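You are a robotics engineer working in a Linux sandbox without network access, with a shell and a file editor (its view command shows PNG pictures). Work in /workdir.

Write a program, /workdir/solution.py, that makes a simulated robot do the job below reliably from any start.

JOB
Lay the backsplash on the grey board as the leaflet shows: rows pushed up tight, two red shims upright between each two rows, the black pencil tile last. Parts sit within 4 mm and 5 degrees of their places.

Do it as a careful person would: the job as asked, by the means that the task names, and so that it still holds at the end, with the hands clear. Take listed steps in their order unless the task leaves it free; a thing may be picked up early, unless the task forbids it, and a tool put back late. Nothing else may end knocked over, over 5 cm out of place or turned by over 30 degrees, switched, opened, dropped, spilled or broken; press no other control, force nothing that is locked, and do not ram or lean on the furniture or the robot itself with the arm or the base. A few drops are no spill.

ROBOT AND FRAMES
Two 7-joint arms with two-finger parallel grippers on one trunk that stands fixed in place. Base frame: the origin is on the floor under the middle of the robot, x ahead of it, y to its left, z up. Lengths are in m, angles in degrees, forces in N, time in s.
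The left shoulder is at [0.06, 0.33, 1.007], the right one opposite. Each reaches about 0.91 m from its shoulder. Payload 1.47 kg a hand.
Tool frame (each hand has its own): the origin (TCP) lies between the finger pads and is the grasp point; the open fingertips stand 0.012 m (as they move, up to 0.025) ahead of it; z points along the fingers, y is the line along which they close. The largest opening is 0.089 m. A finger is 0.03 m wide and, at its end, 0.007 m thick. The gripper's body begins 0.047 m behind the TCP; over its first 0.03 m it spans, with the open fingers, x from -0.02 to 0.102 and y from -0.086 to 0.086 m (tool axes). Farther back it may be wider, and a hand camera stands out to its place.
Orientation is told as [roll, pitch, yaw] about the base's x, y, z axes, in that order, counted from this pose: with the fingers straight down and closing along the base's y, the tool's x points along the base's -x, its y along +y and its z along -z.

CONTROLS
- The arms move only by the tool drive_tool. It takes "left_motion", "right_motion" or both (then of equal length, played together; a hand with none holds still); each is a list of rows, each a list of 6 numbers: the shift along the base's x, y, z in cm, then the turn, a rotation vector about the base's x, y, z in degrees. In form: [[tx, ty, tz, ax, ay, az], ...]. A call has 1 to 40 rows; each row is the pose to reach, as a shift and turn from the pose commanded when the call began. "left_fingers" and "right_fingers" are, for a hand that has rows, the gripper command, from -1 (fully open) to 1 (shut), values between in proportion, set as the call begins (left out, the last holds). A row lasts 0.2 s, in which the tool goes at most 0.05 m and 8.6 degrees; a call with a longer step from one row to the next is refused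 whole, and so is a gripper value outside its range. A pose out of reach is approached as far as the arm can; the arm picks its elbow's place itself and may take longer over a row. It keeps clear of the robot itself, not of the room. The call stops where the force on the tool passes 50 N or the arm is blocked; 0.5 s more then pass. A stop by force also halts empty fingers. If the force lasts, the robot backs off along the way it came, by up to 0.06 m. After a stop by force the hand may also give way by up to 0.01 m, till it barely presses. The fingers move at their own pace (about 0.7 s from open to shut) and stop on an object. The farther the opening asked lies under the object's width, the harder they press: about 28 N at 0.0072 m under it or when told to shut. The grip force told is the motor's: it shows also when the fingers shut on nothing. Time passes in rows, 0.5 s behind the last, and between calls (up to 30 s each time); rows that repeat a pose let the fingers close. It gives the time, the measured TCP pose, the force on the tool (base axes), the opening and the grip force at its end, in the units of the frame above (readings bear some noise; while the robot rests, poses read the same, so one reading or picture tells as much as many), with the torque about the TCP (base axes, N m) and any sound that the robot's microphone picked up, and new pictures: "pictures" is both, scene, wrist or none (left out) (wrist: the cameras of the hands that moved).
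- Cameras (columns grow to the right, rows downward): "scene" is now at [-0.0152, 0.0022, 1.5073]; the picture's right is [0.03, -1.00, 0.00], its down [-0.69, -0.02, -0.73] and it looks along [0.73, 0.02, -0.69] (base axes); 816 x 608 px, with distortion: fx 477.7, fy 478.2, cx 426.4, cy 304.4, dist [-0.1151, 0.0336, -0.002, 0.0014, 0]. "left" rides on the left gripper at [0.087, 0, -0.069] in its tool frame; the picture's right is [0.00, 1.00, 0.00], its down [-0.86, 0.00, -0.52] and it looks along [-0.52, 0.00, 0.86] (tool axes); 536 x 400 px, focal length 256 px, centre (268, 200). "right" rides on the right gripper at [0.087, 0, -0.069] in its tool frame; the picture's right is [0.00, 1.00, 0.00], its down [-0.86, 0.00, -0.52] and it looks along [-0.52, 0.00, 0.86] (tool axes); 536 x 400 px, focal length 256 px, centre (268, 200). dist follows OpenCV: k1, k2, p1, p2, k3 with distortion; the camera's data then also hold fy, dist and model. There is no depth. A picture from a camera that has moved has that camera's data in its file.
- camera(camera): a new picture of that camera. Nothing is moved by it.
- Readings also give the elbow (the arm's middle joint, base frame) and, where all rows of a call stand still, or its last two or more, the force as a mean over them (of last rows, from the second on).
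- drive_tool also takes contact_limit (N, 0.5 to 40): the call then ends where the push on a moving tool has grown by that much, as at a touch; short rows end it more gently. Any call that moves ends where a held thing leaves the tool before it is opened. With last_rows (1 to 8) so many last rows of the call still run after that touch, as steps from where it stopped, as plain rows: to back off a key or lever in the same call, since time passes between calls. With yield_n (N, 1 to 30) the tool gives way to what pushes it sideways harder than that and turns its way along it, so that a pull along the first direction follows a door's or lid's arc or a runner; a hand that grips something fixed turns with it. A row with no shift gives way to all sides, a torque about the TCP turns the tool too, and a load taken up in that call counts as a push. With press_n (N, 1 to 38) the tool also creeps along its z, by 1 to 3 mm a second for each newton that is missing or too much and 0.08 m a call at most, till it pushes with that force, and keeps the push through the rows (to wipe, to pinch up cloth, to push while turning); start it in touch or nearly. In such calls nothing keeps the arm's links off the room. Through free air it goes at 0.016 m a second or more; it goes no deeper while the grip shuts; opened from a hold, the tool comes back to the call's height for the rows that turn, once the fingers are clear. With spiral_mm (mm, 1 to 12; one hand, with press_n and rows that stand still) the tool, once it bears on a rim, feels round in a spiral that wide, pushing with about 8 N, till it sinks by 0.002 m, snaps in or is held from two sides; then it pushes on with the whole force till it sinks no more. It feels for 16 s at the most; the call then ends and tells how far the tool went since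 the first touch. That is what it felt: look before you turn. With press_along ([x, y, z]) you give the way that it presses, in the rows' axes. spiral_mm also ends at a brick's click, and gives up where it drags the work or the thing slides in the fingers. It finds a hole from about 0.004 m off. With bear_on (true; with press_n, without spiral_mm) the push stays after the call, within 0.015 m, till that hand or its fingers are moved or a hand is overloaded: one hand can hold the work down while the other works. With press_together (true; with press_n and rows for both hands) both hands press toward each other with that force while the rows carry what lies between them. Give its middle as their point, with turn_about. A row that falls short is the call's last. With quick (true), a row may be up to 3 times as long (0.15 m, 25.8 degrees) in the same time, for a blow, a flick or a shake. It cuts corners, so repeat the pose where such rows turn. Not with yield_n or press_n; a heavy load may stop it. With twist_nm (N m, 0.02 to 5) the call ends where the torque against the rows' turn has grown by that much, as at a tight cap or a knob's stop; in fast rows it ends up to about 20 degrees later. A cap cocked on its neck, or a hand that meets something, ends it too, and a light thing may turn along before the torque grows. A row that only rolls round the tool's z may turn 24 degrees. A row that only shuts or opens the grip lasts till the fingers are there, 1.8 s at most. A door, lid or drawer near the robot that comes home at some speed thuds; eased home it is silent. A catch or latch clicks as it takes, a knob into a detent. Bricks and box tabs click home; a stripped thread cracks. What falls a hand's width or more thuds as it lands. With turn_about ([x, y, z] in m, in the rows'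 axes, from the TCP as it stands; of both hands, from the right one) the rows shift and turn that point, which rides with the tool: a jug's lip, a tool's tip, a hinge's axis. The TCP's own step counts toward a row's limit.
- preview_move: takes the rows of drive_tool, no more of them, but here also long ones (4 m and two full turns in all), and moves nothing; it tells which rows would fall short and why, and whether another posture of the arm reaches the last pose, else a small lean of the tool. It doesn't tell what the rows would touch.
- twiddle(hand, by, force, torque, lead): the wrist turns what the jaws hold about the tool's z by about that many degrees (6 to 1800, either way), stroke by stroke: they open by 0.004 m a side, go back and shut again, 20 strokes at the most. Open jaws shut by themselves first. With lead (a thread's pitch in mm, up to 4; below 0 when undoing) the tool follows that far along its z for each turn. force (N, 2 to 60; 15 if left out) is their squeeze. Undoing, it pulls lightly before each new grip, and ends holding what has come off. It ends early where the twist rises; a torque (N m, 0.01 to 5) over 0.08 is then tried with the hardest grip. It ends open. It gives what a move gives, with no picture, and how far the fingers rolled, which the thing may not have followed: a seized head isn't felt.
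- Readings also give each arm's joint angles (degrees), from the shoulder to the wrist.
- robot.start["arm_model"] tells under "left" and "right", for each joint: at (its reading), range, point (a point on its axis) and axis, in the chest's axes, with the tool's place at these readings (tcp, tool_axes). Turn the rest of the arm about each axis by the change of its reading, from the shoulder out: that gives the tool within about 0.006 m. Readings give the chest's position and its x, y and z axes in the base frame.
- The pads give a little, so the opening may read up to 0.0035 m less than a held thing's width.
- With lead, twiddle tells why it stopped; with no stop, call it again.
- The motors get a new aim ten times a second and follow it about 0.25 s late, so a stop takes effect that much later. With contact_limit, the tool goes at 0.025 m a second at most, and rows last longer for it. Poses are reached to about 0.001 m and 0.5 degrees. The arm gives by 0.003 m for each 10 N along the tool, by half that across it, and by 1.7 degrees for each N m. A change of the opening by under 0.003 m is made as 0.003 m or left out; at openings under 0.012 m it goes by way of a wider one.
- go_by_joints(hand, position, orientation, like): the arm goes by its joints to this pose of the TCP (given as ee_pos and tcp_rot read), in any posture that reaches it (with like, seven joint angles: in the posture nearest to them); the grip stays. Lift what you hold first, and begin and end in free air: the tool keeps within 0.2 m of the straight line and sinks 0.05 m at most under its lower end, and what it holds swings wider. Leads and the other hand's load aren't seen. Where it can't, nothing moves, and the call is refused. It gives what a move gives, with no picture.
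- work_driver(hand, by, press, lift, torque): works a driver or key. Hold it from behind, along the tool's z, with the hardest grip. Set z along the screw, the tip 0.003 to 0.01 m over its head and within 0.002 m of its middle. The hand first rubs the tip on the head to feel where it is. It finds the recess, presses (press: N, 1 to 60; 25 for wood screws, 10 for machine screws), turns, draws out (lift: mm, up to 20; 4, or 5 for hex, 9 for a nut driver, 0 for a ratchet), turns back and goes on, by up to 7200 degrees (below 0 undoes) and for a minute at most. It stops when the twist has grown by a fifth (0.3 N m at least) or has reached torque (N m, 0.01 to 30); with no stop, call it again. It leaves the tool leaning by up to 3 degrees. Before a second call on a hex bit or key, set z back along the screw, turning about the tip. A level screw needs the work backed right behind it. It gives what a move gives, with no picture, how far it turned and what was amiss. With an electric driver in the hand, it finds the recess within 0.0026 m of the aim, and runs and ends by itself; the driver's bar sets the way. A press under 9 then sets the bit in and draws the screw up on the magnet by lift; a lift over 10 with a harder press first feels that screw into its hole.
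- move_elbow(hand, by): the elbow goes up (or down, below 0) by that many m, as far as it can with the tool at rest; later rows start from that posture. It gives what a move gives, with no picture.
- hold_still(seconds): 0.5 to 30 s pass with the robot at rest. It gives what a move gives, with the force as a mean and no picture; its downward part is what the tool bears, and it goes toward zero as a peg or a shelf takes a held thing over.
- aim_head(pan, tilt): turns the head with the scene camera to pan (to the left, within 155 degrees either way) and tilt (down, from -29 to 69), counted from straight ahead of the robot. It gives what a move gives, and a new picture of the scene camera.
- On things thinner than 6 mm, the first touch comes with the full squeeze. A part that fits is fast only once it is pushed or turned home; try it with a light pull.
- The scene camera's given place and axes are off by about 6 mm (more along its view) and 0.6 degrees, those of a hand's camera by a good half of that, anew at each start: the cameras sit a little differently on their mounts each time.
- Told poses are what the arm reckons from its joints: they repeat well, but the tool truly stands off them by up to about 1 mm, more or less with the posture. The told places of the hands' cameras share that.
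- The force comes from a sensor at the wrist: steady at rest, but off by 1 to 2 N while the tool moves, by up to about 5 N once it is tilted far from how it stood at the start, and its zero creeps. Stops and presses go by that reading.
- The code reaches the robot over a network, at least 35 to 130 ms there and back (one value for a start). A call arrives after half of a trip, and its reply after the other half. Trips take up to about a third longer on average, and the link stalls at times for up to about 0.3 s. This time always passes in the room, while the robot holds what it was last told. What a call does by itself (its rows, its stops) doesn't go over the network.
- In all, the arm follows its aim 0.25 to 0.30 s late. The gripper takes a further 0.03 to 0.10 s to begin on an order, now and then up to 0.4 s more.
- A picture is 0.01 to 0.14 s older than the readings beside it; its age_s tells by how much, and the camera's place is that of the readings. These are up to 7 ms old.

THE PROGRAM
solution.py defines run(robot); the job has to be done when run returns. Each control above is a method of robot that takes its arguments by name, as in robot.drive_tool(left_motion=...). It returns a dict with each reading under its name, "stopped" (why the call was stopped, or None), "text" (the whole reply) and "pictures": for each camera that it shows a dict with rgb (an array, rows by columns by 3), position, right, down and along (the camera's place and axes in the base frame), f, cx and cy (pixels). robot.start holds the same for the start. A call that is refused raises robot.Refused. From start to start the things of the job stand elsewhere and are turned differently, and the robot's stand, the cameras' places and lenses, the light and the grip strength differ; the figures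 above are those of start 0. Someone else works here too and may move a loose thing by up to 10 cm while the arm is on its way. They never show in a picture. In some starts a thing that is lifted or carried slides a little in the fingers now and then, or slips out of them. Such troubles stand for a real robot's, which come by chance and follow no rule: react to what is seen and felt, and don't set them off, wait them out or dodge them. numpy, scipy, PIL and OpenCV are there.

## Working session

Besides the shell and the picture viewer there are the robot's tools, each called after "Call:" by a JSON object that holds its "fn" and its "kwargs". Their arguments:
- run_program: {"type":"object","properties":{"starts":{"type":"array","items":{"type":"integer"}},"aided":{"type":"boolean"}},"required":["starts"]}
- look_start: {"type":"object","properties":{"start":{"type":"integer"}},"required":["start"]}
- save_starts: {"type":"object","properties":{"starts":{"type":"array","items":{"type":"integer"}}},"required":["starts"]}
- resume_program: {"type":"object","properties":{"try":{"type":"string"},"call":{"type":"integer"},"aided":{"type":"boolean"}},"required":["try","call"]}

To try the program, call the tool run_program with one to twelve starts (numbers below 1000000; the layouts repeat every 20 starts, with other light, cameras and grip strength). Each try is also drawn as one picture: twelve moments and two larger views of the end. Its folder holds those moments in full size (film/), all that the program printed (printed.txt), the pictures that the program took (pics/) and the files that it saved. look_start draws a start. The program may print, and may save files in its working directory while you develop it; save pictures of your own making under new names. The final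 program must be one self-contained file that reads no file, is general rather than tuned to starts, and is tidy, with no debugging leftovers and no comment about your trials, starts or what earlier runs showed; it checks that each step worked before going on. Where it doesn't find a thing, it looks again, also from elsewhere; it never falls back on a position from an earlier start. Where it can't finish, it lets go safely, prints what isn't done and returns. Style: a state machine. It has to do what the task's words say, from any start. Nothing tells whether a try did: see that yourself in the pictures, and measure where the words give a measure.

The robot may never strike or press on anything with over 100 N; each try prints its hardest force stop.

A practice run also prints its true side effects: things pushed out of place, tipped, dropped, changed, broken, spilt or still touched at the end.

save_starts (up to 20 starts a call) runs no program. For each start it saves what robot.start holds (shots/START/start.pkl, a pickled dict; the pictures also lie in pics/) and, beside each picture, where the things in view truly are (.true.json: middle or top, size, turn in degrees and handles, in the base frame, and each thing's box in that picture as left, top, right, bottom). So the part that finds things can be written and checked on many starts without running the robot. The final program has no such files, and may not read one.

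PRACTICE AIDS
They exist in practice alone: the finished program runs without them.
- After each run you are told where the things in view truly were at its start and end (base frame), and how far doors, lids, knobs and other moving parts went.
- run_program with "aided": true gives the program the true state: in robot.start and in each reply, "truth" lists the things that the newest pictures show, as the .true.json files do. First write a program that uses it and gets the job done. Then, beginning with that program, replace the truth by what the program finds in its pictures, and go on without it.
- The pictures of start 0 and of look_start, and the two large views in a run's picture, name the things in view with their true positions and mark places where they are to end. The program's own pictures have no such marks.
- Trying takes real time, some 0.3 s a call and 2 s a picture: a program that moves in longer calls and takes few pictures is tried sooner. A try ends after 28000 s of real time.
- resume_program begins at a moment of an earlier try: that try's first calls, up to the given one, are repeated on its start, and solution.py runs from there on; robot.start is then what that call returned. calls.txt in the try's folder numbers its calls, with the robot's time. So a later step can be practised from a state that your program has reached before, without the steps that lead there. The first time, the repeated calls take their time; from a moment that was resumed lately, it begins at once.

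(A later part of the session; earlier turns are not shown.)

```bash
cd /workdir && cat src/e_job.py
```

```text
# -------------------------------------------------------------------------------------------------------- job

CARRY_HEIGHT = 0.052          # of a carried part's underside above the board, which clears the standing shims
TILTS = (0, 10, 20, 28)
HEAD_POSES = ((0, 55), (15, 48), (-15, 48), (0, 64))
GRIP_OFFSETS = (0, -0.01, 0.01, -0.02, 0.02, -0.028, 0.028)
SHIM_NUDGES = ((0, 0), (0.0015, 0), (-0.0015, 0), (0.003, 0), (-0.003, 0))
GROOVE_NUDGES = sorted(np.arange(-0.003, 0.0031, 0.0004), key=abs)
TILE_NUDGES = ((0, 0), (0.003, 0), (0, 0.003), (0, -0.003), (0.003, 0.005), (0.003, -0.005))
CORRECT_FROM = (0.0028, 0.0023, 3.0)          # errors along u, along v and in yaw
TOLERANCE = (0.004, 0.004, 5.0)
CORRECTIONS_ALLOWED, SEARCHES_ALLOWED, SETBACKS_ALLOWED, STEPS_ALLOWED = 3, 3, 30, 900

Grip = namedtuple("Grip", "cost arm tips pose room")


class State(Enum):
    FIND_BOARD = auto()
    CALIBRATE = auto()
    SURVEY = auto()
    SEEK = auto()
    CHOOSE = auto()
    APPROACH = auto()
    FREE = auto()
    GRIP = auto()
    CARRY = auto()
    SET_DOWN = auto()
    INSPECT = auto()
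    SHIFT = auto()
    CENTRE = auto()
    PUSH = auto()
    CHECK = auto()
    PARK = auto()
    STAND_UP = auto()
    TURN_OVER = auto()
    RECOVER = auto()
    FINISH = auto()
    DONE = auto()


class Job:
    """The state machine: each state has a method of its name, which returns the next state."""

    def __init__(self, robot):
        self.robot = robot
        self.arms = [Arm(robot, "left"), Arm(robot, "right")]
        self.head_poses = cycle(HEAD_POSES)
        self.head_mount = self.head_grey = self.head_view = None
        self.bench = None
        self.arm = self.part = self.plan = self.held = None
        self.slot = None                      # where the part in work is to go; None if it is to be parked
        self.disturbed = False                # whether something may have struck the laid parts
        self.searches = self.setbacks = self.steps = 0

    def run(self):
        state = State.FIND_BOARD
        while state is not State.DONE:
            self.steps += 1
            try:
                state = getattr(self, state.name.lower())()
            except (Setback, self.robot.Refused) as setback:
                print(f"Setback in {state.name}: {setback}")
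                self.setbacks += 1
                if state is State.FINISH:
                    return
                state = State.RECOVER if self.setbacks < SETBACKS_ALLOWED + 4 else State.FINISH

    # -- getting to know the bench

    def turn_head(self):
        pan, tilt = next(self.head_poses)
        return self.robot.aim_head(pan=pan, tilt=tilt)["pictures"]["scene"]

    def head_look(self):
        for arm in self.arms:
            arm.rest()
        return View(self.robot.camera(camera="scene")["pictures"]["scene"], self.head_mount, self.head_grey)

    def find_board(self):
        for arm in self.arms:
            arm.home()
        base = Frame(np.zeros(3), np.eye(3))
        for _ in HEAD_POSES:
            view = View(self.turn_head())
            view.grey = view.mean_logs(lattice(np.arange(0.35, 0.75, 0.01), np.arange(-0.45, 0.45, 0.01), BOARD_HEIGHT))
            for found in search(view, BOARD, base, (0.3, 0.8), (-0.35, 0.35), BOARD_HEIGHT - BOARD.size[2], cell=0.004):
                board = Frame(found.origin, spin(wrap(found.yaw, 90)))
                board.origin = board.outward((-BOARD.size[0] / 2, 0, BOARD.size[2] / 2))
                if len(self.screws_in(view, board, 0.012)) >= 4:
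                    self.bench, self.head_view = Bench(board), view
                    self.head_grey = self.grey_card(view)
                    return State.CALIBRATE
        print("The board was not found.")
        return State.FINISH

    @staticmethod
    def screws_in(view, board, radius):
        found = [(screw, find_screw(view, board.outward(screw), radius)) for screw in SCREWS]
        return [(screw, pixel) for screw, pixel in found if pixel is not None]

    def grey_card(self, view):
        face = lattice(np.linspace(0.03, 0.25, 12), np.linspace(-0.11, 0.11, 12))
        return view.mean_logs(self.bench.board.outward(face))

    def calibrate(self):
        """Feel the board's height, then fit its place and the three cameras' mounts to the screws seen."""
        board, heights = self.bench.board, []
        sightings = [(2, self.head_view, self.screws_in(self.head_view, board, 0.012))]
        for index, arm in enumerate(self.arms):
            self.take(arm)
            for u, v, h, heading, tilt in ((0.11, 0.0, 0.19, 0, 20), (0.13, 0.0, 0.18, -90, 15),
                                           (0.13, 0.06, 0.09, -90, 0), (0.07, 0.09, 0.08, 0, 0)):
                pose = pose_at(board.outward((u, v * arm.sign, h)), board.yaw + heading * arm.sign, tilt)
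                view = arm.glide(pose, opening=0.0, look=True)
                sightings.append((index, view, self.screws_in(view, board, 0.028)))
                if arm.grey is None:
                    arm.grey = self.grey_card(view)
            arm.glide(at_height(arm.pose, board.origin[2] + hang(0, 0) + 0.012))
            if not arm.feel(raised(arm.pose, -0.03), limit=3.5):
                raise Setback("the board was not felt")
            heights.append(arm.tool.origin[2] - hang(0, 0))

        def board_of(values):
            origin = np.append(board.origin[:2] + values[:2], np.mean(heights))
            return Frame(origin, spin(board.yaw + np.degrees(values[2])))

        def misses(values):
            mounts, placed, result = values[3:].reshape(3, 6), board_of(values), []
            for index, view, screws in sightings:
                view.remount(mounts[index])
                result += [view.project(placed.outward(screw)) - pixel for screw, pixel in screws]
            return np.concatenate(result)

        doubt = np.concatenate([[1, 1, 1], np.tile([0.004] * 3 + [0.007] * 3, 2), [0.007] * 3 + [0.011] * 3])
        values = np.zeros(len(doubt))
        for softness in (5.0, 0.4):
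            values = least_squares(lambda x: np.append(misses(x), 0.3 * x / doubt), values,
                                   loss="soft_l1", f_scale=softness, x_scale=0.001).x
        if len(misses(values)) < 40 or np.median(abs(misses(values))) > 0.7:
            raise Setback("the cameras do not agree on the board")
        self.bench.board = board_of(values)
        self.arms[0].mount, self.arms[1].mount, self.head_mount = values[3:].reshape(3, 6)
        return State.SURVEY

    def survey(self):
        """Find the tiles on the table and the shims in their racks with the head camera."""
        view, bench = self.head_look(), self.bench
        bench.loose = []
        guesses = [part for kind in TILES
                   for part in search(view, kind, bench.board, SPAN_U, SPAN_V, bench.table, bench.parts)]
        for guess in sorted(guesses, key=lambda part: -part.match):
            taken = any(other.distance(guess.origin) < 0 or guess.distance(other.origin) < 0 for other in bench.parts)
            if guess.kind in bench.missing() and guess.match > 0.45 and not taken:
                part = refine([view], guess, reach=0.005)
                if part.match > 0.7 and not bench.over_board(part.origin):
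                    bench.loose.append(part)
        for sign in (-1, 1):
            shims = []
            for point in red_patches(view, bench.board, (0.26, 0.34), sorted((sign * 0.2, sign * 0.45)),
                                     bench.table + 0.033):
                shim = Part(point, spin(bench.board.yaw + 90), SHIM).resting_on(bench.table + RACK_FLOOR)
                shims.append(refine([view], shim, UNTURNED, 0.005, above=shim.top - 0.017))
            shims = [shim for shim in shims if shim.match > 0.6]
            if len(shims) == 3:
                u, v, _ = bench.board.inward(np.mean([shim.origin for shim in shims], 0))
                bench.racks.setdefault(sign, bench.block(u, v, *RACK))
            bench.loose += shims
        return State.CHOOSE

    # -- searching for a lost part

    def seek(self):
        """Search for a part that is unaccounted for: follow up each sign of its colour with a close look."""
        bench, sought = self.bench, self.bench.missing()
        sought += [kind for kind in UPTURNED if any(other.size == kind.size for other in sought)]
        for view in self.overviews():
            for colour in dict.fromkeys(kind.colour for kind in sought):
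                kinds = [kind for kind in sought if kind.colour == colour]
                for point in self.signs(view, kinds)[:2]:
                    part = self.examine(point, kinds)
                    if part:
                        bench.admit(part)
                        return State.CHOOSE
        self.searches += 1
        self.turn_head()
        return State.SURVEY

    def overviews(self):
        """The head camera's picture, then those of the hands from above either side and above the board."""
        yield self.head_look()
        board = self.bench.board
        for arm, v in zip(self.arms * 2, (0.38, -0.38, 0.05)):
            self.take(arm)
            yield arm.glide(pose_at(board.outward((0.18, v, 0.18)), board.yaw, 28), opening=WIDEST, look=True)

    def signs(self, view, kinds):
        """Points where a view shows something like one of some kinds, the likeliest first."""
        bench = self.bench
        if SHIM in kinds:
            return red_patches(view, bench.board, (SPAN_U[0], 0.44), SPAN_V, bench.board.origin[2], bench.parts)
        guesses = [part for kind in kinds
                   for part in search(view, kind, bench.board, SPAN_U, SPAN_V, bench.table + 0.008, bench.parts)]
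        return [guess.origin for guess in sorted(guesses, key=lambda part: -part.match)]

    def examine(self, point, kinds):
        """Look at a point from three sides; gives the new part of one of some kinds that lies there, or None."""
        bench, board, options = self.bench, self.bench.board, []
        (u, v, _), h = board.inward(point), 0.16 if PENCIL in kinds else 0.10
        for arm, tilt in product(sorted(self.arms, key=lambda arm: np.linalg.norm(arm.shoulder - point)), (28, 0)):
            poses = [pose_at(board.outward((u + du - 0.0015 * tilt, v + dv, h)), board.yaw, tilt)
                     for du, dv in ((0.027, 0), (-0.053, 0.085), (-0.053, -0.085))]
            options.append((arm, [pose for pose in poses if self.strain(arm, pose) < np.inf]))
        arm, poses = max(options, key=lambda option: len(option[1]))
        if len(poses) < 2:
            return None
        self.take(arm)
        views = [arm.glide(pose, opening=WIDEST, look=True) for pose in poses]
        part = self.shim_in(views, point) if SHIM in kinds else self.tile_in(views, point, kinds)
        if not part or any(other.kind.colour == part.kind.colour and other.distance(part.origin) < 0.003
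                           and abs(other.origin[2] - part.origin[2]) < 0.004 for other in bench.parts):
            return None
        if part.kind in TILES + TO_UPEND:
            level = refine(views, part.resting_on(bench.floor(part.origin)), reach=0.004)
            return level if level.match > part.match - 0.1 else part
        return part

    def tile_in(self, views, point, kinds):
        """The tile near a point, which may lie tilted or on top of others."""
        bench = self.bench
        spans = [(middle - 0.04, middle + 0.04) for middle in bench.board.inward(point)[:2]]
        guesses = [guess for kind, lift in product(kinds, (0.0, 0.011, 0.022))
                   for guess in search(views[0], kind, bench.board, *spans, bench.table + lift, bench.parts)[:2]]
        part = best_match(refine(views, refine(views, guess, ANY_WAY, 0.01), ANY_WAY, 0.004) for guess in guesses)
        return part if part and part.match > 0.5 else None

    def shim_in(self, views, point):
        """The shim near a point, standing or fallen."""
        masks = red_masks(views, point, self.bench.parts)
        if min(map(cv2.countNonZero, masks)) < 30:
            return None
        middle = triangulate(views, masks, point)
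        guess = self.bench.standing_shim(middle)
        shim = fit_standing(views, guess, guess.top - 0.017)
        if shim.match > 0.85:
            return shim
        if self.bench.over_rack(middle):
            guess = Part(middle, self.bench.board.axes, EDGEWISE_SHIM).resting_on(self.bench.table + RACK_FLOOR)
            shim = refine(views, guess, UNTURNED, above=self.bench.table + RACK[2] + 0.003)
            if shim.match > 0.85:
                return shim
        shim, overlap = fit_fallen(views, masks, middle)
        return as_it_lies(shim) if overlap > 0.45 else None

    # -- deciding what comes next

    def choose(self):
        """Clear away what has strayed and find what is missing; otherwise go on with the first unfinished row."""
        bench = self.bench
        if self.setbacks > SETBACKS_ALLOWED or self.steps > STEPS_ALLOWED:
            return State.FINISH
        strays = [part for part in bench.loose if bench.strayed(part)]
        if strays:
            self.slot, self.part = None, max(strays, key=lambda part: part.top)
            self.plan = self.best_grip(self.part, None)
            if not self.plan:
                raise Setback(f"the {self.part.kind.name} is out of reach")
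            return State.APPROACH
        if bench.missing() and self.searches < SEARCHES_ALLOWED:
            return State.SEEK
        if self.disturbed:
            return State.CHECK
        for row in bench.rows:
            state = self.correction_in(row) or self.step_in(row)
            if state:
                return state
        return State.FINISH

    def correction_in(self, row):
        """The state that corrects a part that was measured to be off its place, if there is one."""
        for slot in row:
            if slot.part and slot.corrections < CORRECTIONS_ALLOWED:
                residue = self.bench.residue(slot)
                off_u, off_v, turned = abs(residue) > CORRECT_FROM
                if (turned or off_u and residue[0] > 0) and self.bench.open_behind(slot):
                    state = State.PUSH
                elif off_u or off_v:
                    state = State.CENTRE if slot.kind is SHIM else State.SHIFT
                else:
                    continue
                self.slot, slot.corrections = slot, slot.corrections + 1
                return state
        return None

    def step_in(self, row):
        """Within a row: lay the tiles, narrow the gap, set the shims, push the tiles up tight, and check it all."""
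        tiles = [slot for slot in row if slot.kind is not SHIM]
        if not all(slot.part for slot in tiles):
            return self.choose_part([slot for slot in tiles if not slot.part])
        due = [slot for slot in tiles if slot.pushed_to != self.bench.aim(slot) and self.bench.open_behind(slot)]
        ends = [slot for slot in due if slot.backed]
< truncated lines 302-499 >
...oints[-1][2], arm.pose[2] + 0.04)
        arm.glide(*(at_height(pose, z) for pose in (arm.pose, *waypoints)))
        if not arm.holds(self.held.kind.size[1]):
            raise Setback(f"the {self.held.kind.name} has left the fingers")

    def let_go(self):
        self.arm.set_fingers(0.026 if self.held.kind is SHIM else self.arm.opening + 0.0045)
        self.held = None

    def carry(self):
        """Carry the part round the laid rows to above its slot."""
        slot, board = self.slot, self.bench.board
        above = self.pose_for(self.bench.target(slot, slot.slack).origin + CARRY_HEIGHT * UP)
        (u, v, _), far = board.inward(self.arm.pose[:3]), board.inward(above[:3])[0]
        if slot.kind is PENCIL:
            v = np.sign(v) * max(abs(v), PENCIL.size[0] / 2 + BOARD.size[1] / 2 + BATTEN_WIDTH)
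        corner = pose_at(board.outward((far, v, 0)), *above[3:])
        self.bring(*([corner] if slot.kind is PENCIL or slot.row and far > u + 0.03 else []), above)
        return State.SET_DOWN

    def set_down(self):
        """Lower the part between its neighbours until it rests on the board, and let go of it."""
        slot = self.slot
        target = self.bench.target(slot, slot.slack)
        pose = self.thread_pencil(target.origin) if slot.kind is PENCIL else self.enter(target.origin)
        if not self.arm.feel(raised(pose, 0.002), raised(pose, -0.008)):
            raise Setback(f"the {slot.kind.name} did not come to rest")
        self.let_go()
        self.bench.place(slot, target)
        return State.INSPECT

    def enter(self, origin):
        """Bring a tile or a shim to just above the board, shifting it a little wherever it meets a neighbour.

        A touch lower than the battens' tops is the board itself, met early by a part that has slid in the fingers.
        """
        arm, slot, axes = self.arm, self.slot, self.bench.board.axes
        low, high = self.bench.lane(slot)
        entry, pose = (self.pose_for(origin + axes[:, 1] * (np.clip(slot.v, low + margin, high - margin) - slot.v))
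                       for margin in np.minimum((0.004, 0.0008), (high - low) / 2))
        arm.glide(at_height(entry, arm.pose[2]))
        for nudge in SHIM_NUDGES if slot.kind is SHIM else TILE_NUDGES:
            start = raised(shifted(entry, axes[:, :2] @ nudge), 0.003)
            arm.glide(at_height(arm.pose, start[2] + 0.016), raised(start, 0.016))
            if arm.feel(start, step=0.0015):
                if arm.pose[2] > entry[2] + BATTEN_HEIGHT - 0.0015:
                    continue
                start = at_height(start, arm.pose[2] + 0.0015)
                arm.creep(start)
            if not np.allclose(entry, pose) and arm.feel(start + pose - entry):
                return raised(arm.pose + (entry - pose) * 0.3, -0.003)
            return raised(start + pose - entry, -0.003)
        raise Setback(f"the {slot.kind.name} does not go into its place")

    def thread_pencil(self, origin):
        """The pencil tile just fits: dip one end, feel for the board and the batten with it, then level the tile."""
        arm, way, lever = self.arm, self.bench.board.axes[:, 1] * -self.arm.sign, PENCIL.size[0] / 2
        dip, sag = 5.0, 0.0

        def dipped(pitch, shift, height):
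            rise = np.sin(np.radians(pitch)) * lever
            return self.pose_for(origin + way * shift + (rise + height) * UP, sag - pitch)

        for start in (-0.012, -0.035):
            arm.glide(at_height(arm.pose, dipped(dip, start, 0.025)[2]), dipped(dip, start, 0.025))
            if not arm.feel(dipped(dip, start, -0.02), step=0.0015):
                raise Setback("the pencil tile did not find the board")
            height = arm.pose[2] - dipped(dip, start, 0.0)[2]
            arm.creep(dipped(dip, start, height + 0.003))
            if arm.feel(dipped(dip, start + 0.035, height + 0.003), limit=2.5):
                shift = (arm.pose - dipped(dip, 0.0, 0.0))[:3] @ way - 0.0006
                sag = np.degrees(height / lever)
                arm.creep(dipped(dip + sag, shift, 0.003))
                arm.feel(dipped(0, shift, 0.003), step=0.001)
                return dipped(0, shift, 0.0)
        raise Setback("the pencil tile did not find the batten")

    def inspect(self):
        """Rise from the part and see where it has come to lie."""
        arm, slot = self.arm, self.slot
        view = arm.glide(raised(arm.pose, 0.012), raised(arm.pose, 0.045 if slot.kind is SHIM else 0.06), look=True)
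        if slot.kind is SHIM:
            views = [view, self.hover(self.facing(slot.part), 0.056, look=True)]
            seen = fit_standing(views, slot.part, self.bench.board.origin[2] + 0.014)
        else:
            seen = refine([view], slot.part)
        if seen.match < 0.55:
            slot.fill(None)
            raise Setback(f"the {slot} is not where it was put")
        slot.part = seen
        return State.CHOOSE

    def shift(self):
        """Draw a laid tile to its place."""
        bench, slot = self.bench, self.slot
        shift = -bench.board.axes[:, :2] @ bench.residue(slot)[:2]
        self.drag(slot.part, shift)
        bench.place(slot, replace(slot.part, origin=slot.part.origin + shift))
        return State.INSPECT

    def centre(self):
        """Bring a standing shim to its place along the joint by closing the fingers loosely on its edges."""
        bench, slot = self.bench, self.slot
        shim, goal = bench.target(slot, 0, bench.error(slot)[1]), bench.target(slot)
        self.take(min(self.arms, key=lambda arm: np.linalg.norm(arm.shoulder - shim.origin)))
        arm, start = self.arm, self.facing(shim)
        self.hover(start, 0.04)
        if arm.feel(start, step=0.003):
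            raise Setback(f"the fingers met the {slot}")
        arm.set_fingers(SHIM.size[0] + 0.001)
        arm.feel(*[shifted(start, goal.origin - shim.origin)] * 2, limit=12.0)
        arm.set_fingers(0.04)
        bench.place(slot, goal)
        return State.INSPECT

    # -- pushing a row up tight

    def pusher(self, slot):
        """The arm, its pose at the touch with the part in its place, and the opening for the push."""
        board, poses = self.bench.board, []
        opening = min(slot.kind.size[0] - 0.024, 0.07)
        for tilt in TILTS:
            sine, cosine = np.sin(np.radians(tilt)), np.cos(np.radians(tilt))
            lead = 0.0145 * cosine + (0.0055 / cosine - fingertip(opening)) * sine
            u = slot.u + slot.kind.size[1] / 2 + lead + slot.slack + 0.005
            poses.append(pose_at(board.outward((u, slot.v, 0.003 + hang(opening, tilt))), board.yaw, tilt))
        arm, start = self.easiest(poses, self.arms)
        return arm, shifted(start, -board.axes[:, 0] * (slot.slack + 0.005)), opening

    def push(self):
        """Push a part toward the near batten with the edges of both fingers, which also squares it."""
        bench, slot = self.bench, self.slot
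        way, aim, (u, v, yaw) = bench.board.axes[:, 0], bench.aim(slot), bench.error(slot)
        arm, pose, opening = self.pusher(slot)
        self.take(arm)
        start = shifted(pose, way * (max(u, 0) + 0.005 + 0.0007 * abs(yaw)))
        self.hover(start, opening)
        arm.glide(raised(start, 0.018))
        if arm.feel(start, step=0.003, limit=4.0):
            raise Setback(f"the fingers met something behind the {slot}")
        force = 5.0 + 2 * slot.corrections
        if slot.backed and not aim:
            arm.feel(*[shifted(pose, -0.001 * force * way)] * 2, step=0.0007, limit=force)
        else:
            arm.feel(*[shifted(pose, aim * way)] * 3, step=0.0007, limit=force)
        slot.fill(bench.target(slot, max((arm.tool.origin - pose[:3]) @ way, 0), v), aim)
        arm.glide(start, raised(start, CARRY_HEIGHT))
        return State.CHOOSE

    def check(self):
        """Measure all that is laid, in two pictures from above; the first one shows the faces of the shims."""
        bench, board = self.bench, self.bench.board
        poses = [pose_at(board.outward((u, 0.0, 0.13)), board.yaw, tilt) for u, tilt in ((0.15, 0), (0.01, 15))]
        self.take(self.arm if self.strain(self.arm, *poses) < 3 else self.easiest(poses[:1], self.arms)[0])
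        views = [self.arm.glide(pose, opening=0.0, look=True) for pose in poses]
        for slot in bench.slots:
            if slot.part:
                if slot.kind is SHIM:
                    guess = bench.target(slot, 0, bench.error(slot)[1])
                    seen = fit_standing(views[:1], guess, board.origin[2] + 0.013)
                else:
                    seen = refine(views, slot.part, reach=0.008 if self.disturbed else 0.004)
                slot.part, slot.checked = seen if seen.match > 0.45 else None, True
        self.disturbed = False
        return State.CHOOSE

    # -- putting right a part that has strayed

    def park(self):
        """Put the held part down on a free spot of the table; a shim that is on its side or head is let topple."""
        arm, kind, bench = self.arm, self.held.kind, self.bench
        upend, unsteady = kind in TO_UPEND, kind not in (*TILES, *TO_UPEND, SHIM)
        outward = bench.board.yaw + 90 * arm.sign * upend
        heading = outward if not upend or kind is FLAT_SHIM and self.held.axes[0, 0] > 0 else outward - 180 * arm.sign
        self.slot = None
        for spot in bench.free_spots(kind, outward, arm.sign, (0.28, 0.46) if upend else (0.22, 0.57)):
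            pose = self.pose_for(spot.origin, 30.0 * unsteady, heading)
            if self.strain(arm, pose, self.pinching(spot) if upend else pose) < np.inf:
                break
        else:
            raise Setback(f"there is no free spot for the {kind.name}")
        self.put_down(pose, CARRY_HEIGHT + BOARD.size[2])
        self.let_go()
        arm.glide(raised(arm.pose, 0.04))
        if not unsteady:
            bench.loose.append(spot)
        self.part = spot
        if kind is FLAT_SHIM:
            return State.CHOOSE if bench.vacancy(spot.origin) is None else State.STAND_UP
        return State.TURN_OVER if upend else State.CHOOSE

    def put_down(self, pose, height):
        """Carry the held part to some height above a pose and lower it until it touches."""
        self.bring(raised(pose, height))
        self.arm.glide(raised(pose, 0.025))
        if not self.arm.feel(raised(pose, -0.015), step=0.0015):
            raise Setback(f"the {self.held.kind.name} did not come to rest")

    @staticmethod
    def pinching(part):
        """The pose in which the fingers' corners hold a flat part by one end, the hand leaning to that side."""
        axes = part.axes @ frame_of(pose_at(UP, 180, -25)).axes
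        end = part.outward((0.0035 - part.half[0], 0, part.half[2] - part.kind.depth))
        return pose_of(Frame(end - axes @ (FINGER_WIDTH / 2, 0, fingertip(part.kind.size[1])), axes))

    def pinch(self):
        """Take the parked part by one end; a quarter turn of the hand then has it upright."""
        pose, opening = self.pinching(self.part), self.part.kind.size[1] + 0.012
        self.hover(pose, opening)
        self.close_on(self.part, pose, opening)

    def leave_upright(self):
        arm, self.held = self.arm, None
        arm.set_fingers(arm.opening + 0.02)
        clear = raised(arm.pose, 0.08)
        arm.glide(clear, pose_at(clear[:3], clear[3]))

    def stand_up(self):
        """Swing a flat shim upright and set it into a rack, trying spot after spot across the narrow groove."""
        arm, board = self.arm, self.bench.board
        place = Frame(self.bench.vacancy(self.part.origin), board.axes)
        view = self.hover(pose_at(place.outward((-0.044, 0, 0.03)), board.yaw, 28), WIDEST, look=True)
        shim = self.bench.standing_shim(find_groove(view, place))
        self.pinch()
        seated = self.pose_for(shim.origin, 90, board.yaw)
        self.bring(raised(seated, 0.06))
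        for nudge in GROOVE_NUDGES:
            above = raised(shifted(seated, board.axes[:, 0] * nudge), RACK[2] - RACK_FLOOR + 0.004)
            arm.glide(at_height(arm.pose, max(arm.pose[2], above[2])), above)
            arm.feel(above, at_height(above, seated[2] + 0.001), limit=2.5)
            if arm.pose[2] < seated[2] + 0.005:
                self.leave_upright()
                self.bench.loose.append(shim)
                return State.CHOOSE
        raise Setback("the shim does not go into the rack")

    def turn_over(self):
        """Stand an upturned tile on its end and push it over onto its back; it is then searched for anew."""
        arm, kind, heading = self.arm, self.part.kind, self.bench.board.yaw - 45 * self.arm.sign
        self.pinch()
        for spot in self.bench.free_spots(kind, heading, arm.sign, (0.25, 0.43)):
            foot = spot.outward(spot.half * (1, 0, -1))
            pose = self.pose_for(foot + spot.half[0] * UP, 90, heading)
            beyond = pose_at(foot + spot.axes @ (0.032, 0, kind.size[0] - 0.008 + hang(0, 0)), heading)
            if self.strain(arm, pose, beyond) < np.inf:
                break
        else:
            raise Setback(f"there is no room to turn the {kind.name}")
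        self.put_down(pose, CARRY_HEIGHT)
        self.leave_upright()
        self.hover(beyond, 0.0)
        arm.glide(beyond)
        arm.feel(shifted(beyond, -0.04 * spot.axes[:, 0]), step=0.003, limit=4.0)
        return State.CHOOSE

    # -- trouble and the end

    def recover(self):
        """Put down what the hand still holds and draw back; the part in work has to be found anew."""
        arm, bench = self.arm, self.bench
        if self.held and arm.holds(self.held.kind.size[1]):
            if self.slot:
                self.take(arm)
                return State.PARK
            arm.feel(at_height(arm.pose, bench.table), step=0.003)
        self.held = None
        if arm:
            if arm.reading("gripper_force") > 5:
                arm.set_fingers(arm.opening + 0.005)
            arm.glide(at_height(arm.pose, max(arm.pose[2], 0.85)))
        if self.head_mount is None:
            return State.FIND_BOARD if self.setbacks < len(HEAD_POSES) else State.FINISH
        bench.loose = [part for part in bench.loose if part is not self.part]
        self.disturbed, self.searches = any(slot.part for slot in bench.slots), 0
        return State.CHOOSE

    def finish(self):
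        """Tell what isn't done, going by the last measurements, and take the hands away."""
        faults = ["the board is empty"]
        if self.bench:
            faults = [f"the {slot} is missing" for slot in self.bench.slots if not slot.part]
            faults += [f"the {slot} is off its place" for slot in self.bench.slots
                       if slot.part and not self.bench.in_place(slot, TOLERANCE)]
        print("Not done: " + "; ".join(faults) + "." if faults else "The backsplash is laid.")
        for arm in self.arms:
            arm.rest()
        return State.DONE


def run(robot):
    Job(robot).run()
```

```bash
cd /workdir && sed -n 298,502p src/e_job.py
```

```text
        if not all(slot.part for slot in tiles):
            return self.choose_part([slot for slot in tiles if not slot.part])
        due = [slot for slot in tiles if slot.pushed_to != self.bench.aim(slot) and self.bench.open_behind(slot)]
        ends = [slot for slot in due if slot.backed]
        shims = [slot for slot in row if not slot.part]
        if shims and not ends:
            return self.choose_part(shims)
        if due:
            self.slot = min(ends or due, key=lambda slot: self.pusher(slot)[0] is not self.arm)
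            return State.PUSH
        return None if all(slot.checked for slot in row) else State.CHECK

    def choose_part(self, empty):
        """Take the easiest part for one of some empty slots, those at the ends of the row first."""
        options = []
        for slot in empty:
            grips = [(self.best_grip(part, slot), part) for part in self.bench.loose if part.kind is slot.kind]
            grip, part = min((pair for pair in grips if pair[0]), key=lambda pair: pair[0].cost, default=(None, None))
            if grip:
                options.append(((not slot.at_end, grip.room < LEAST_ROOM, grip.arm is not self.arm), slot, part, grip))
        if not options:
            print(f"No {empty[0].kind.name} is in sight and in reach.")
            return State.FINISH
        _, self.slot, self.part, self.plan = min(options, key=lambda option: option[0])
        return State.APPROACH

    def strain(self, arm, *poses):
        """How awkward some poses are for an arm; infinite if one is out of reach or the hand has no room there."""
        stretches = [arm.stretch(raised(pose, 0.04)) for pose in poses]
        reached = all(SHORTEST_STRETCH < stretch < LONGEST_STRETCH for stretch in stretches)
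        if not reached or not all(map(self.bench.hand_is_clear, poses)):
            return np.inf
        return 0.1 * (poses[0][4] + abs(poses[0][5])) + 100 * max(0.0, max(stretches) - EASY_STRETCH)

    def easiest(self, poses, arms):
        """The arm and the pose that go together with the least strain."""
        arm, pose = min(product(arms, poses), key=lambda option: self.strain(*option) + option[0].stretch(option[1]))
        if self.strain(arm, pose) == np.inf:
            raise Setback("a place is out of reach")
        return arm, pose

    def grips(self, part, slot):
        """Ways to take a part across its width: the frames of the fingertips, each with the room that they have."""
        farthest = max(part.half[0] - (0.02 if slot else 0.0), 0.0)
        for way, offset in product(np.arange(0, 180, part.kind.turn), GRIP_OFFSETS):
            if abs(offset) <= farthest:
                axes = part.axes @ spin(way)
                tips = Frame(part.origin + axes @ (offset, 0, part.half[2] - part.kind.depth), axes)
                yield tips, self.bench.room(part, tips)

    def best_grip(self, part, slot):
        """The best way for either arm to take a part such that it also reaches the slot, if any, or None."""
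        board, options = self.bench.board, []
        goal = self.bench.target(slot, slot.slack).origin if slot else part.origin
        for (tips, room), arm, tilt in product(self.grips(part, slot), self.arms, TILTS):
            tips = Frame(tips.origin, tips.axes @ spin(arm.handy(tips.yaw) - tips.yaw))
            poses, turned = [pose_on(tips, part.kind.size[1], tilt)], board.yaw - 90 * arm.sign
            if slot:
                poses.append(pose_at(goal + spin(turned - tips.yaw) @ (poses[0][:3] - part.origin), turned, tilt))
            cost = (self.strain(arm, *poses) + 100 * (room < LEAST_ROOM) + 500 * (AMPLE_ROOM - room)
                    + 100 * abs(tips.inward(part.origin)[0]) + 0.02 * abs(tips.yaw)
                    + 10 * np.linalg.norm(part.origin - goal) + 20 * max(0.0, -arm.sign * board.inward(part.origin)[1]))
            if cost < np.inf:
                options.append(Grip(cost, arm, tips, poses[0], room))
        return min(options, key=lambda grip: grip.cost, default=None)

    # -- fetching a part

    def take(self, arm):
        """Give the bench to one arm."""
        for other in self.arms:
            if other is not arm or other.drift > 100:
                other.rest()
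        self.arm = arm

    def hover(self, pose, opening, look=False):
        """Bring the empty hand above a pose, passing over all that stands on the bench."""
        arm, clear = self.arm, self.bench.board.origin[2] + CARRY_HEIGHT
        above = at_height(pose, max(clear + hang(0.018, pose[4]), pose[2] + 0.05))
        if arm.pose[2] < clear + hang(0.018, arm.pose[4]) - 0.004:
            arm.glide(at_height(arm.pose, clear + hang(0.018, arm.pose[4])))
        return arm.glide(above, opening=opening, look=look)

    def facing(self, shim):
        """The pose in which the fingers stand at a shim's two edges and the camera sees its face."""
        heading = self.arm.handy(shim.yaw + 90)
        poses = [at_height(pose_at(shim.origin, heading, tilt), shim.top - SHIM.depth + hang(0.04, tilt))
                 for tilt in TILTS]
        return self.easiest(poses, [self.arm])[1]

    def approach(self):
        """Look at the chosen part from close by, for it may have been moved since it was last seen."""
        bench, arm, part = self.bench, self.plan.arm, self.part
        self.take(arm)
        if part.kind is SHIM:
            view = self.hover(self.facing(part), 0.056, look=True)
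            seen = refine([view], part, UNTURNED, above=part.top - SHIM.depth)
        else:
            view = self.hover(self.plan.pose, min(part.kind.size[1] + 0.03, WIDEST), look=True)
            seen = refine([view], part)
        if seen.match < min(0.75 * part.match, 0.7) or not seen.match:
            seen = part
            if not bench.confirmed(part):
                raise Setback(f"the {part.kind.name} is not where it was")
        bench.loose.remove(part)
        for index, other in enumerate(bench.loose):
            if other.kind in TILES and other.distance(seen.origin) < 0.1:
                near = refine([view], other, (0.003, 0.003, 0, 0, 0, 2), 0.004)
                bench.loose[index] = near if near.match > 0.85 else other
        bench.loose.append(seen)
        self.part, self.plan = seen, self.best_grip(seen, self.slot)
        if not self.plan or self.plan.arm is not arm:
            return State.CHOOSE
        return State.GRIP if self.plan.room >= LEAST_ROOM or part.kind is SHIM else State.FREE

    def free(self):
        """Draw a part that lies too close to its neighbours to where the fingers fit beside it."""
        bench, part, options = self.bench, self.part, []
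        least = min(bench.clearance(part.footprint, part).min() - 0.001, 0.003)
        nearest = min(bench.board.inward(part.origin)[0], 0.0)
        bench.loose.remove(part)
        for angle in np.arange(0, 360, 15):
            for length in np.arange(0.008, 0.065, 0.007):
                moved = replace(part, origin=part.origin + spin(part.yaw + angle)[:, 0] * length)
                if bench.clearance(moved.footprint).min() < least or bench.board.inward(moved.origin)[0] < nearest:
                    break
                room = max(room for _, room in self.grips(moved, self.slot))
                options.append((min(room, LEAST_ROOM + 0.005) - length / 20, room, moved))
        _, room, moved = max(options, key=lambda option: option[0], default=(0, 0, None))
        if room < LEAST_ROOM or abs(part.axes[2, 2]) < 0.95:
            bench.loose.append(part)
            return self.make_room()
        shift = moved.origin - part.origin
        self.drag(replace(part, origin=part.origin + shift / np.linalg.norm(shift) * 0.4 * part.half[1]), shift)
        bench.loose.append(moved)
        self.part, self.plan = moved, self.best_grip(moved, self.slot)
        return State.APPROACH if self.plan else State.CHOOSE

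    def make_room(self):
        """Clear away the nearest loose part beside one that is hemmed in; failing that, try the grip as it is."""
        footprint = self.part.footprint
        for other in sorted(self.bench.loose, key=lambda other: other.distance(footprint).min()):
            if other is not self.part and other.distance(footprint).min() < AMPLE_ROOM + 0.007:
                plan = self.best_grip(other, None)
                if plan and plan.room >= LEAST_ROOM:
                    self.slot, self.part, self.plan = None, other, plan
                    return State.APPROACH
        return State.GRIP

    def drag(self, part, shift):
        """Press the fingertips lightly on a part's top and draw it along."""
        heading, opening, poses = wrap(part.yaw, 90), part.half[1] / 2, []
        for tilt in TILTS:
            pose = pose_at(np.zeros(3), heading, tilt)
            corner = frame_of(pose).outward((-FINGER_WIDTH / 2 * (tilt > 0), 0, fingertip(opening)))
            poses.append(shifted(pose, part.outward(part.half * UP) - corner))
        arm, pose = self.easiest(poses, self.arms)
        self.take(arm)
        self.hover(pose, opening)
        arm.glide(raised(pose, 0.015))
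        if not arm.feel(raised(pose, -0.008), step=0.0015):
            raise Setback(f"the {part.kind.name} was not felt")
        goal = shifted(arm.pose, shift * (1 + 0.001 / np.linalg.norm(shift)))
        arm.creep(arm.pose, goal, goal, step=0.0015, press_n=5, press_along=[0, 0, -1])
        arm.glide(raised(arm.pose, 0.015))

    def grip(self):
        plan, part = self.plan, self.part
        self.bench.failed_grips.append(plan.tips)
        self.close_on(part, plan.pose, part.kind.size[1] + max(plan.room, LEAST_ROOM) - FINGER_THICKNESS)
        self.bench.failed_grips.pop()
        return State.CARRY if self.slot else State.PARK

    def close_on(self, part, pose, opening):
        """Feel the open fingers down beside a part and shut them; beside a flat shim they go right to the floor."""
        arm, normal = self.arm, part.axes[:, 2]
        rise = max(thing.top for thing in self.bench.things if thing.distance(pose[:3]) < 0.055) - part.top
        above = shifted(pose, normal * (part.kind.depth + max(rise, 0) + 0.004))
        arm.glide(at_height(above, max(arm.pose[2], above[2])), above, opening=opening)
        deepest, step = (shifted(pose, -0.005 * normal), 0.001) if part.kind is FLAT_SHIM else (pose, 0.0025)
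        touched = arm.feel(deepest, deepest, step=step, limit=4.0)
        if touched and (arm.pose - pose)[:3] @ normal > 0.4 * part.kind.depth:
            raise Setback(f"the fingers met something beside the {part.kind.name}")
        arm.set_fingers(0.0)
        if not arm.holds(part.kind.size[1]):
            raise Setback(f"the fingers missed the {part.kind.name}")
        self.held = Part(arm.tool.inward(part.origin) * (1, 0, 1), arm.tool.axes.T @ part.axes, part.kind)
        self.bench.loose.remove(part)

    # -- laying it

    def pose_for(self, origin, pitch=0.0, heading=None):
        """The pose that brings the held part's middle to a point, pitched so far, and by default along the rows."""
        heading = self.bench.board.yaw - 90 * self.arm.sign if heading is None else heading
        tilt = np.degrees(np.arctan2(self.held.axes[0, 2], -self.held.axes[2, 2])) + pitch
        pose = pose_at(np.zeros(3), heading, tilt)
        return shifted(pose, origin - frame_of(pose).outward(self.held.origin))

    def bring(self, *waypoints):
        """Lift the held part, carry it along some waypoints and make sure that it is still in the fingers."""
        arm = self.arm
        z = max(waypoints[-1][2], arm.pose[2] + 0.04)
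        arm.glide(*(at_height(pose, z) for pose in (arm.pose, *waypoints)))
        if not arm.holds(self.held.kind.size[1]):
            raise Setback(f"the {self.held.kind.name} has left the fingers")
```

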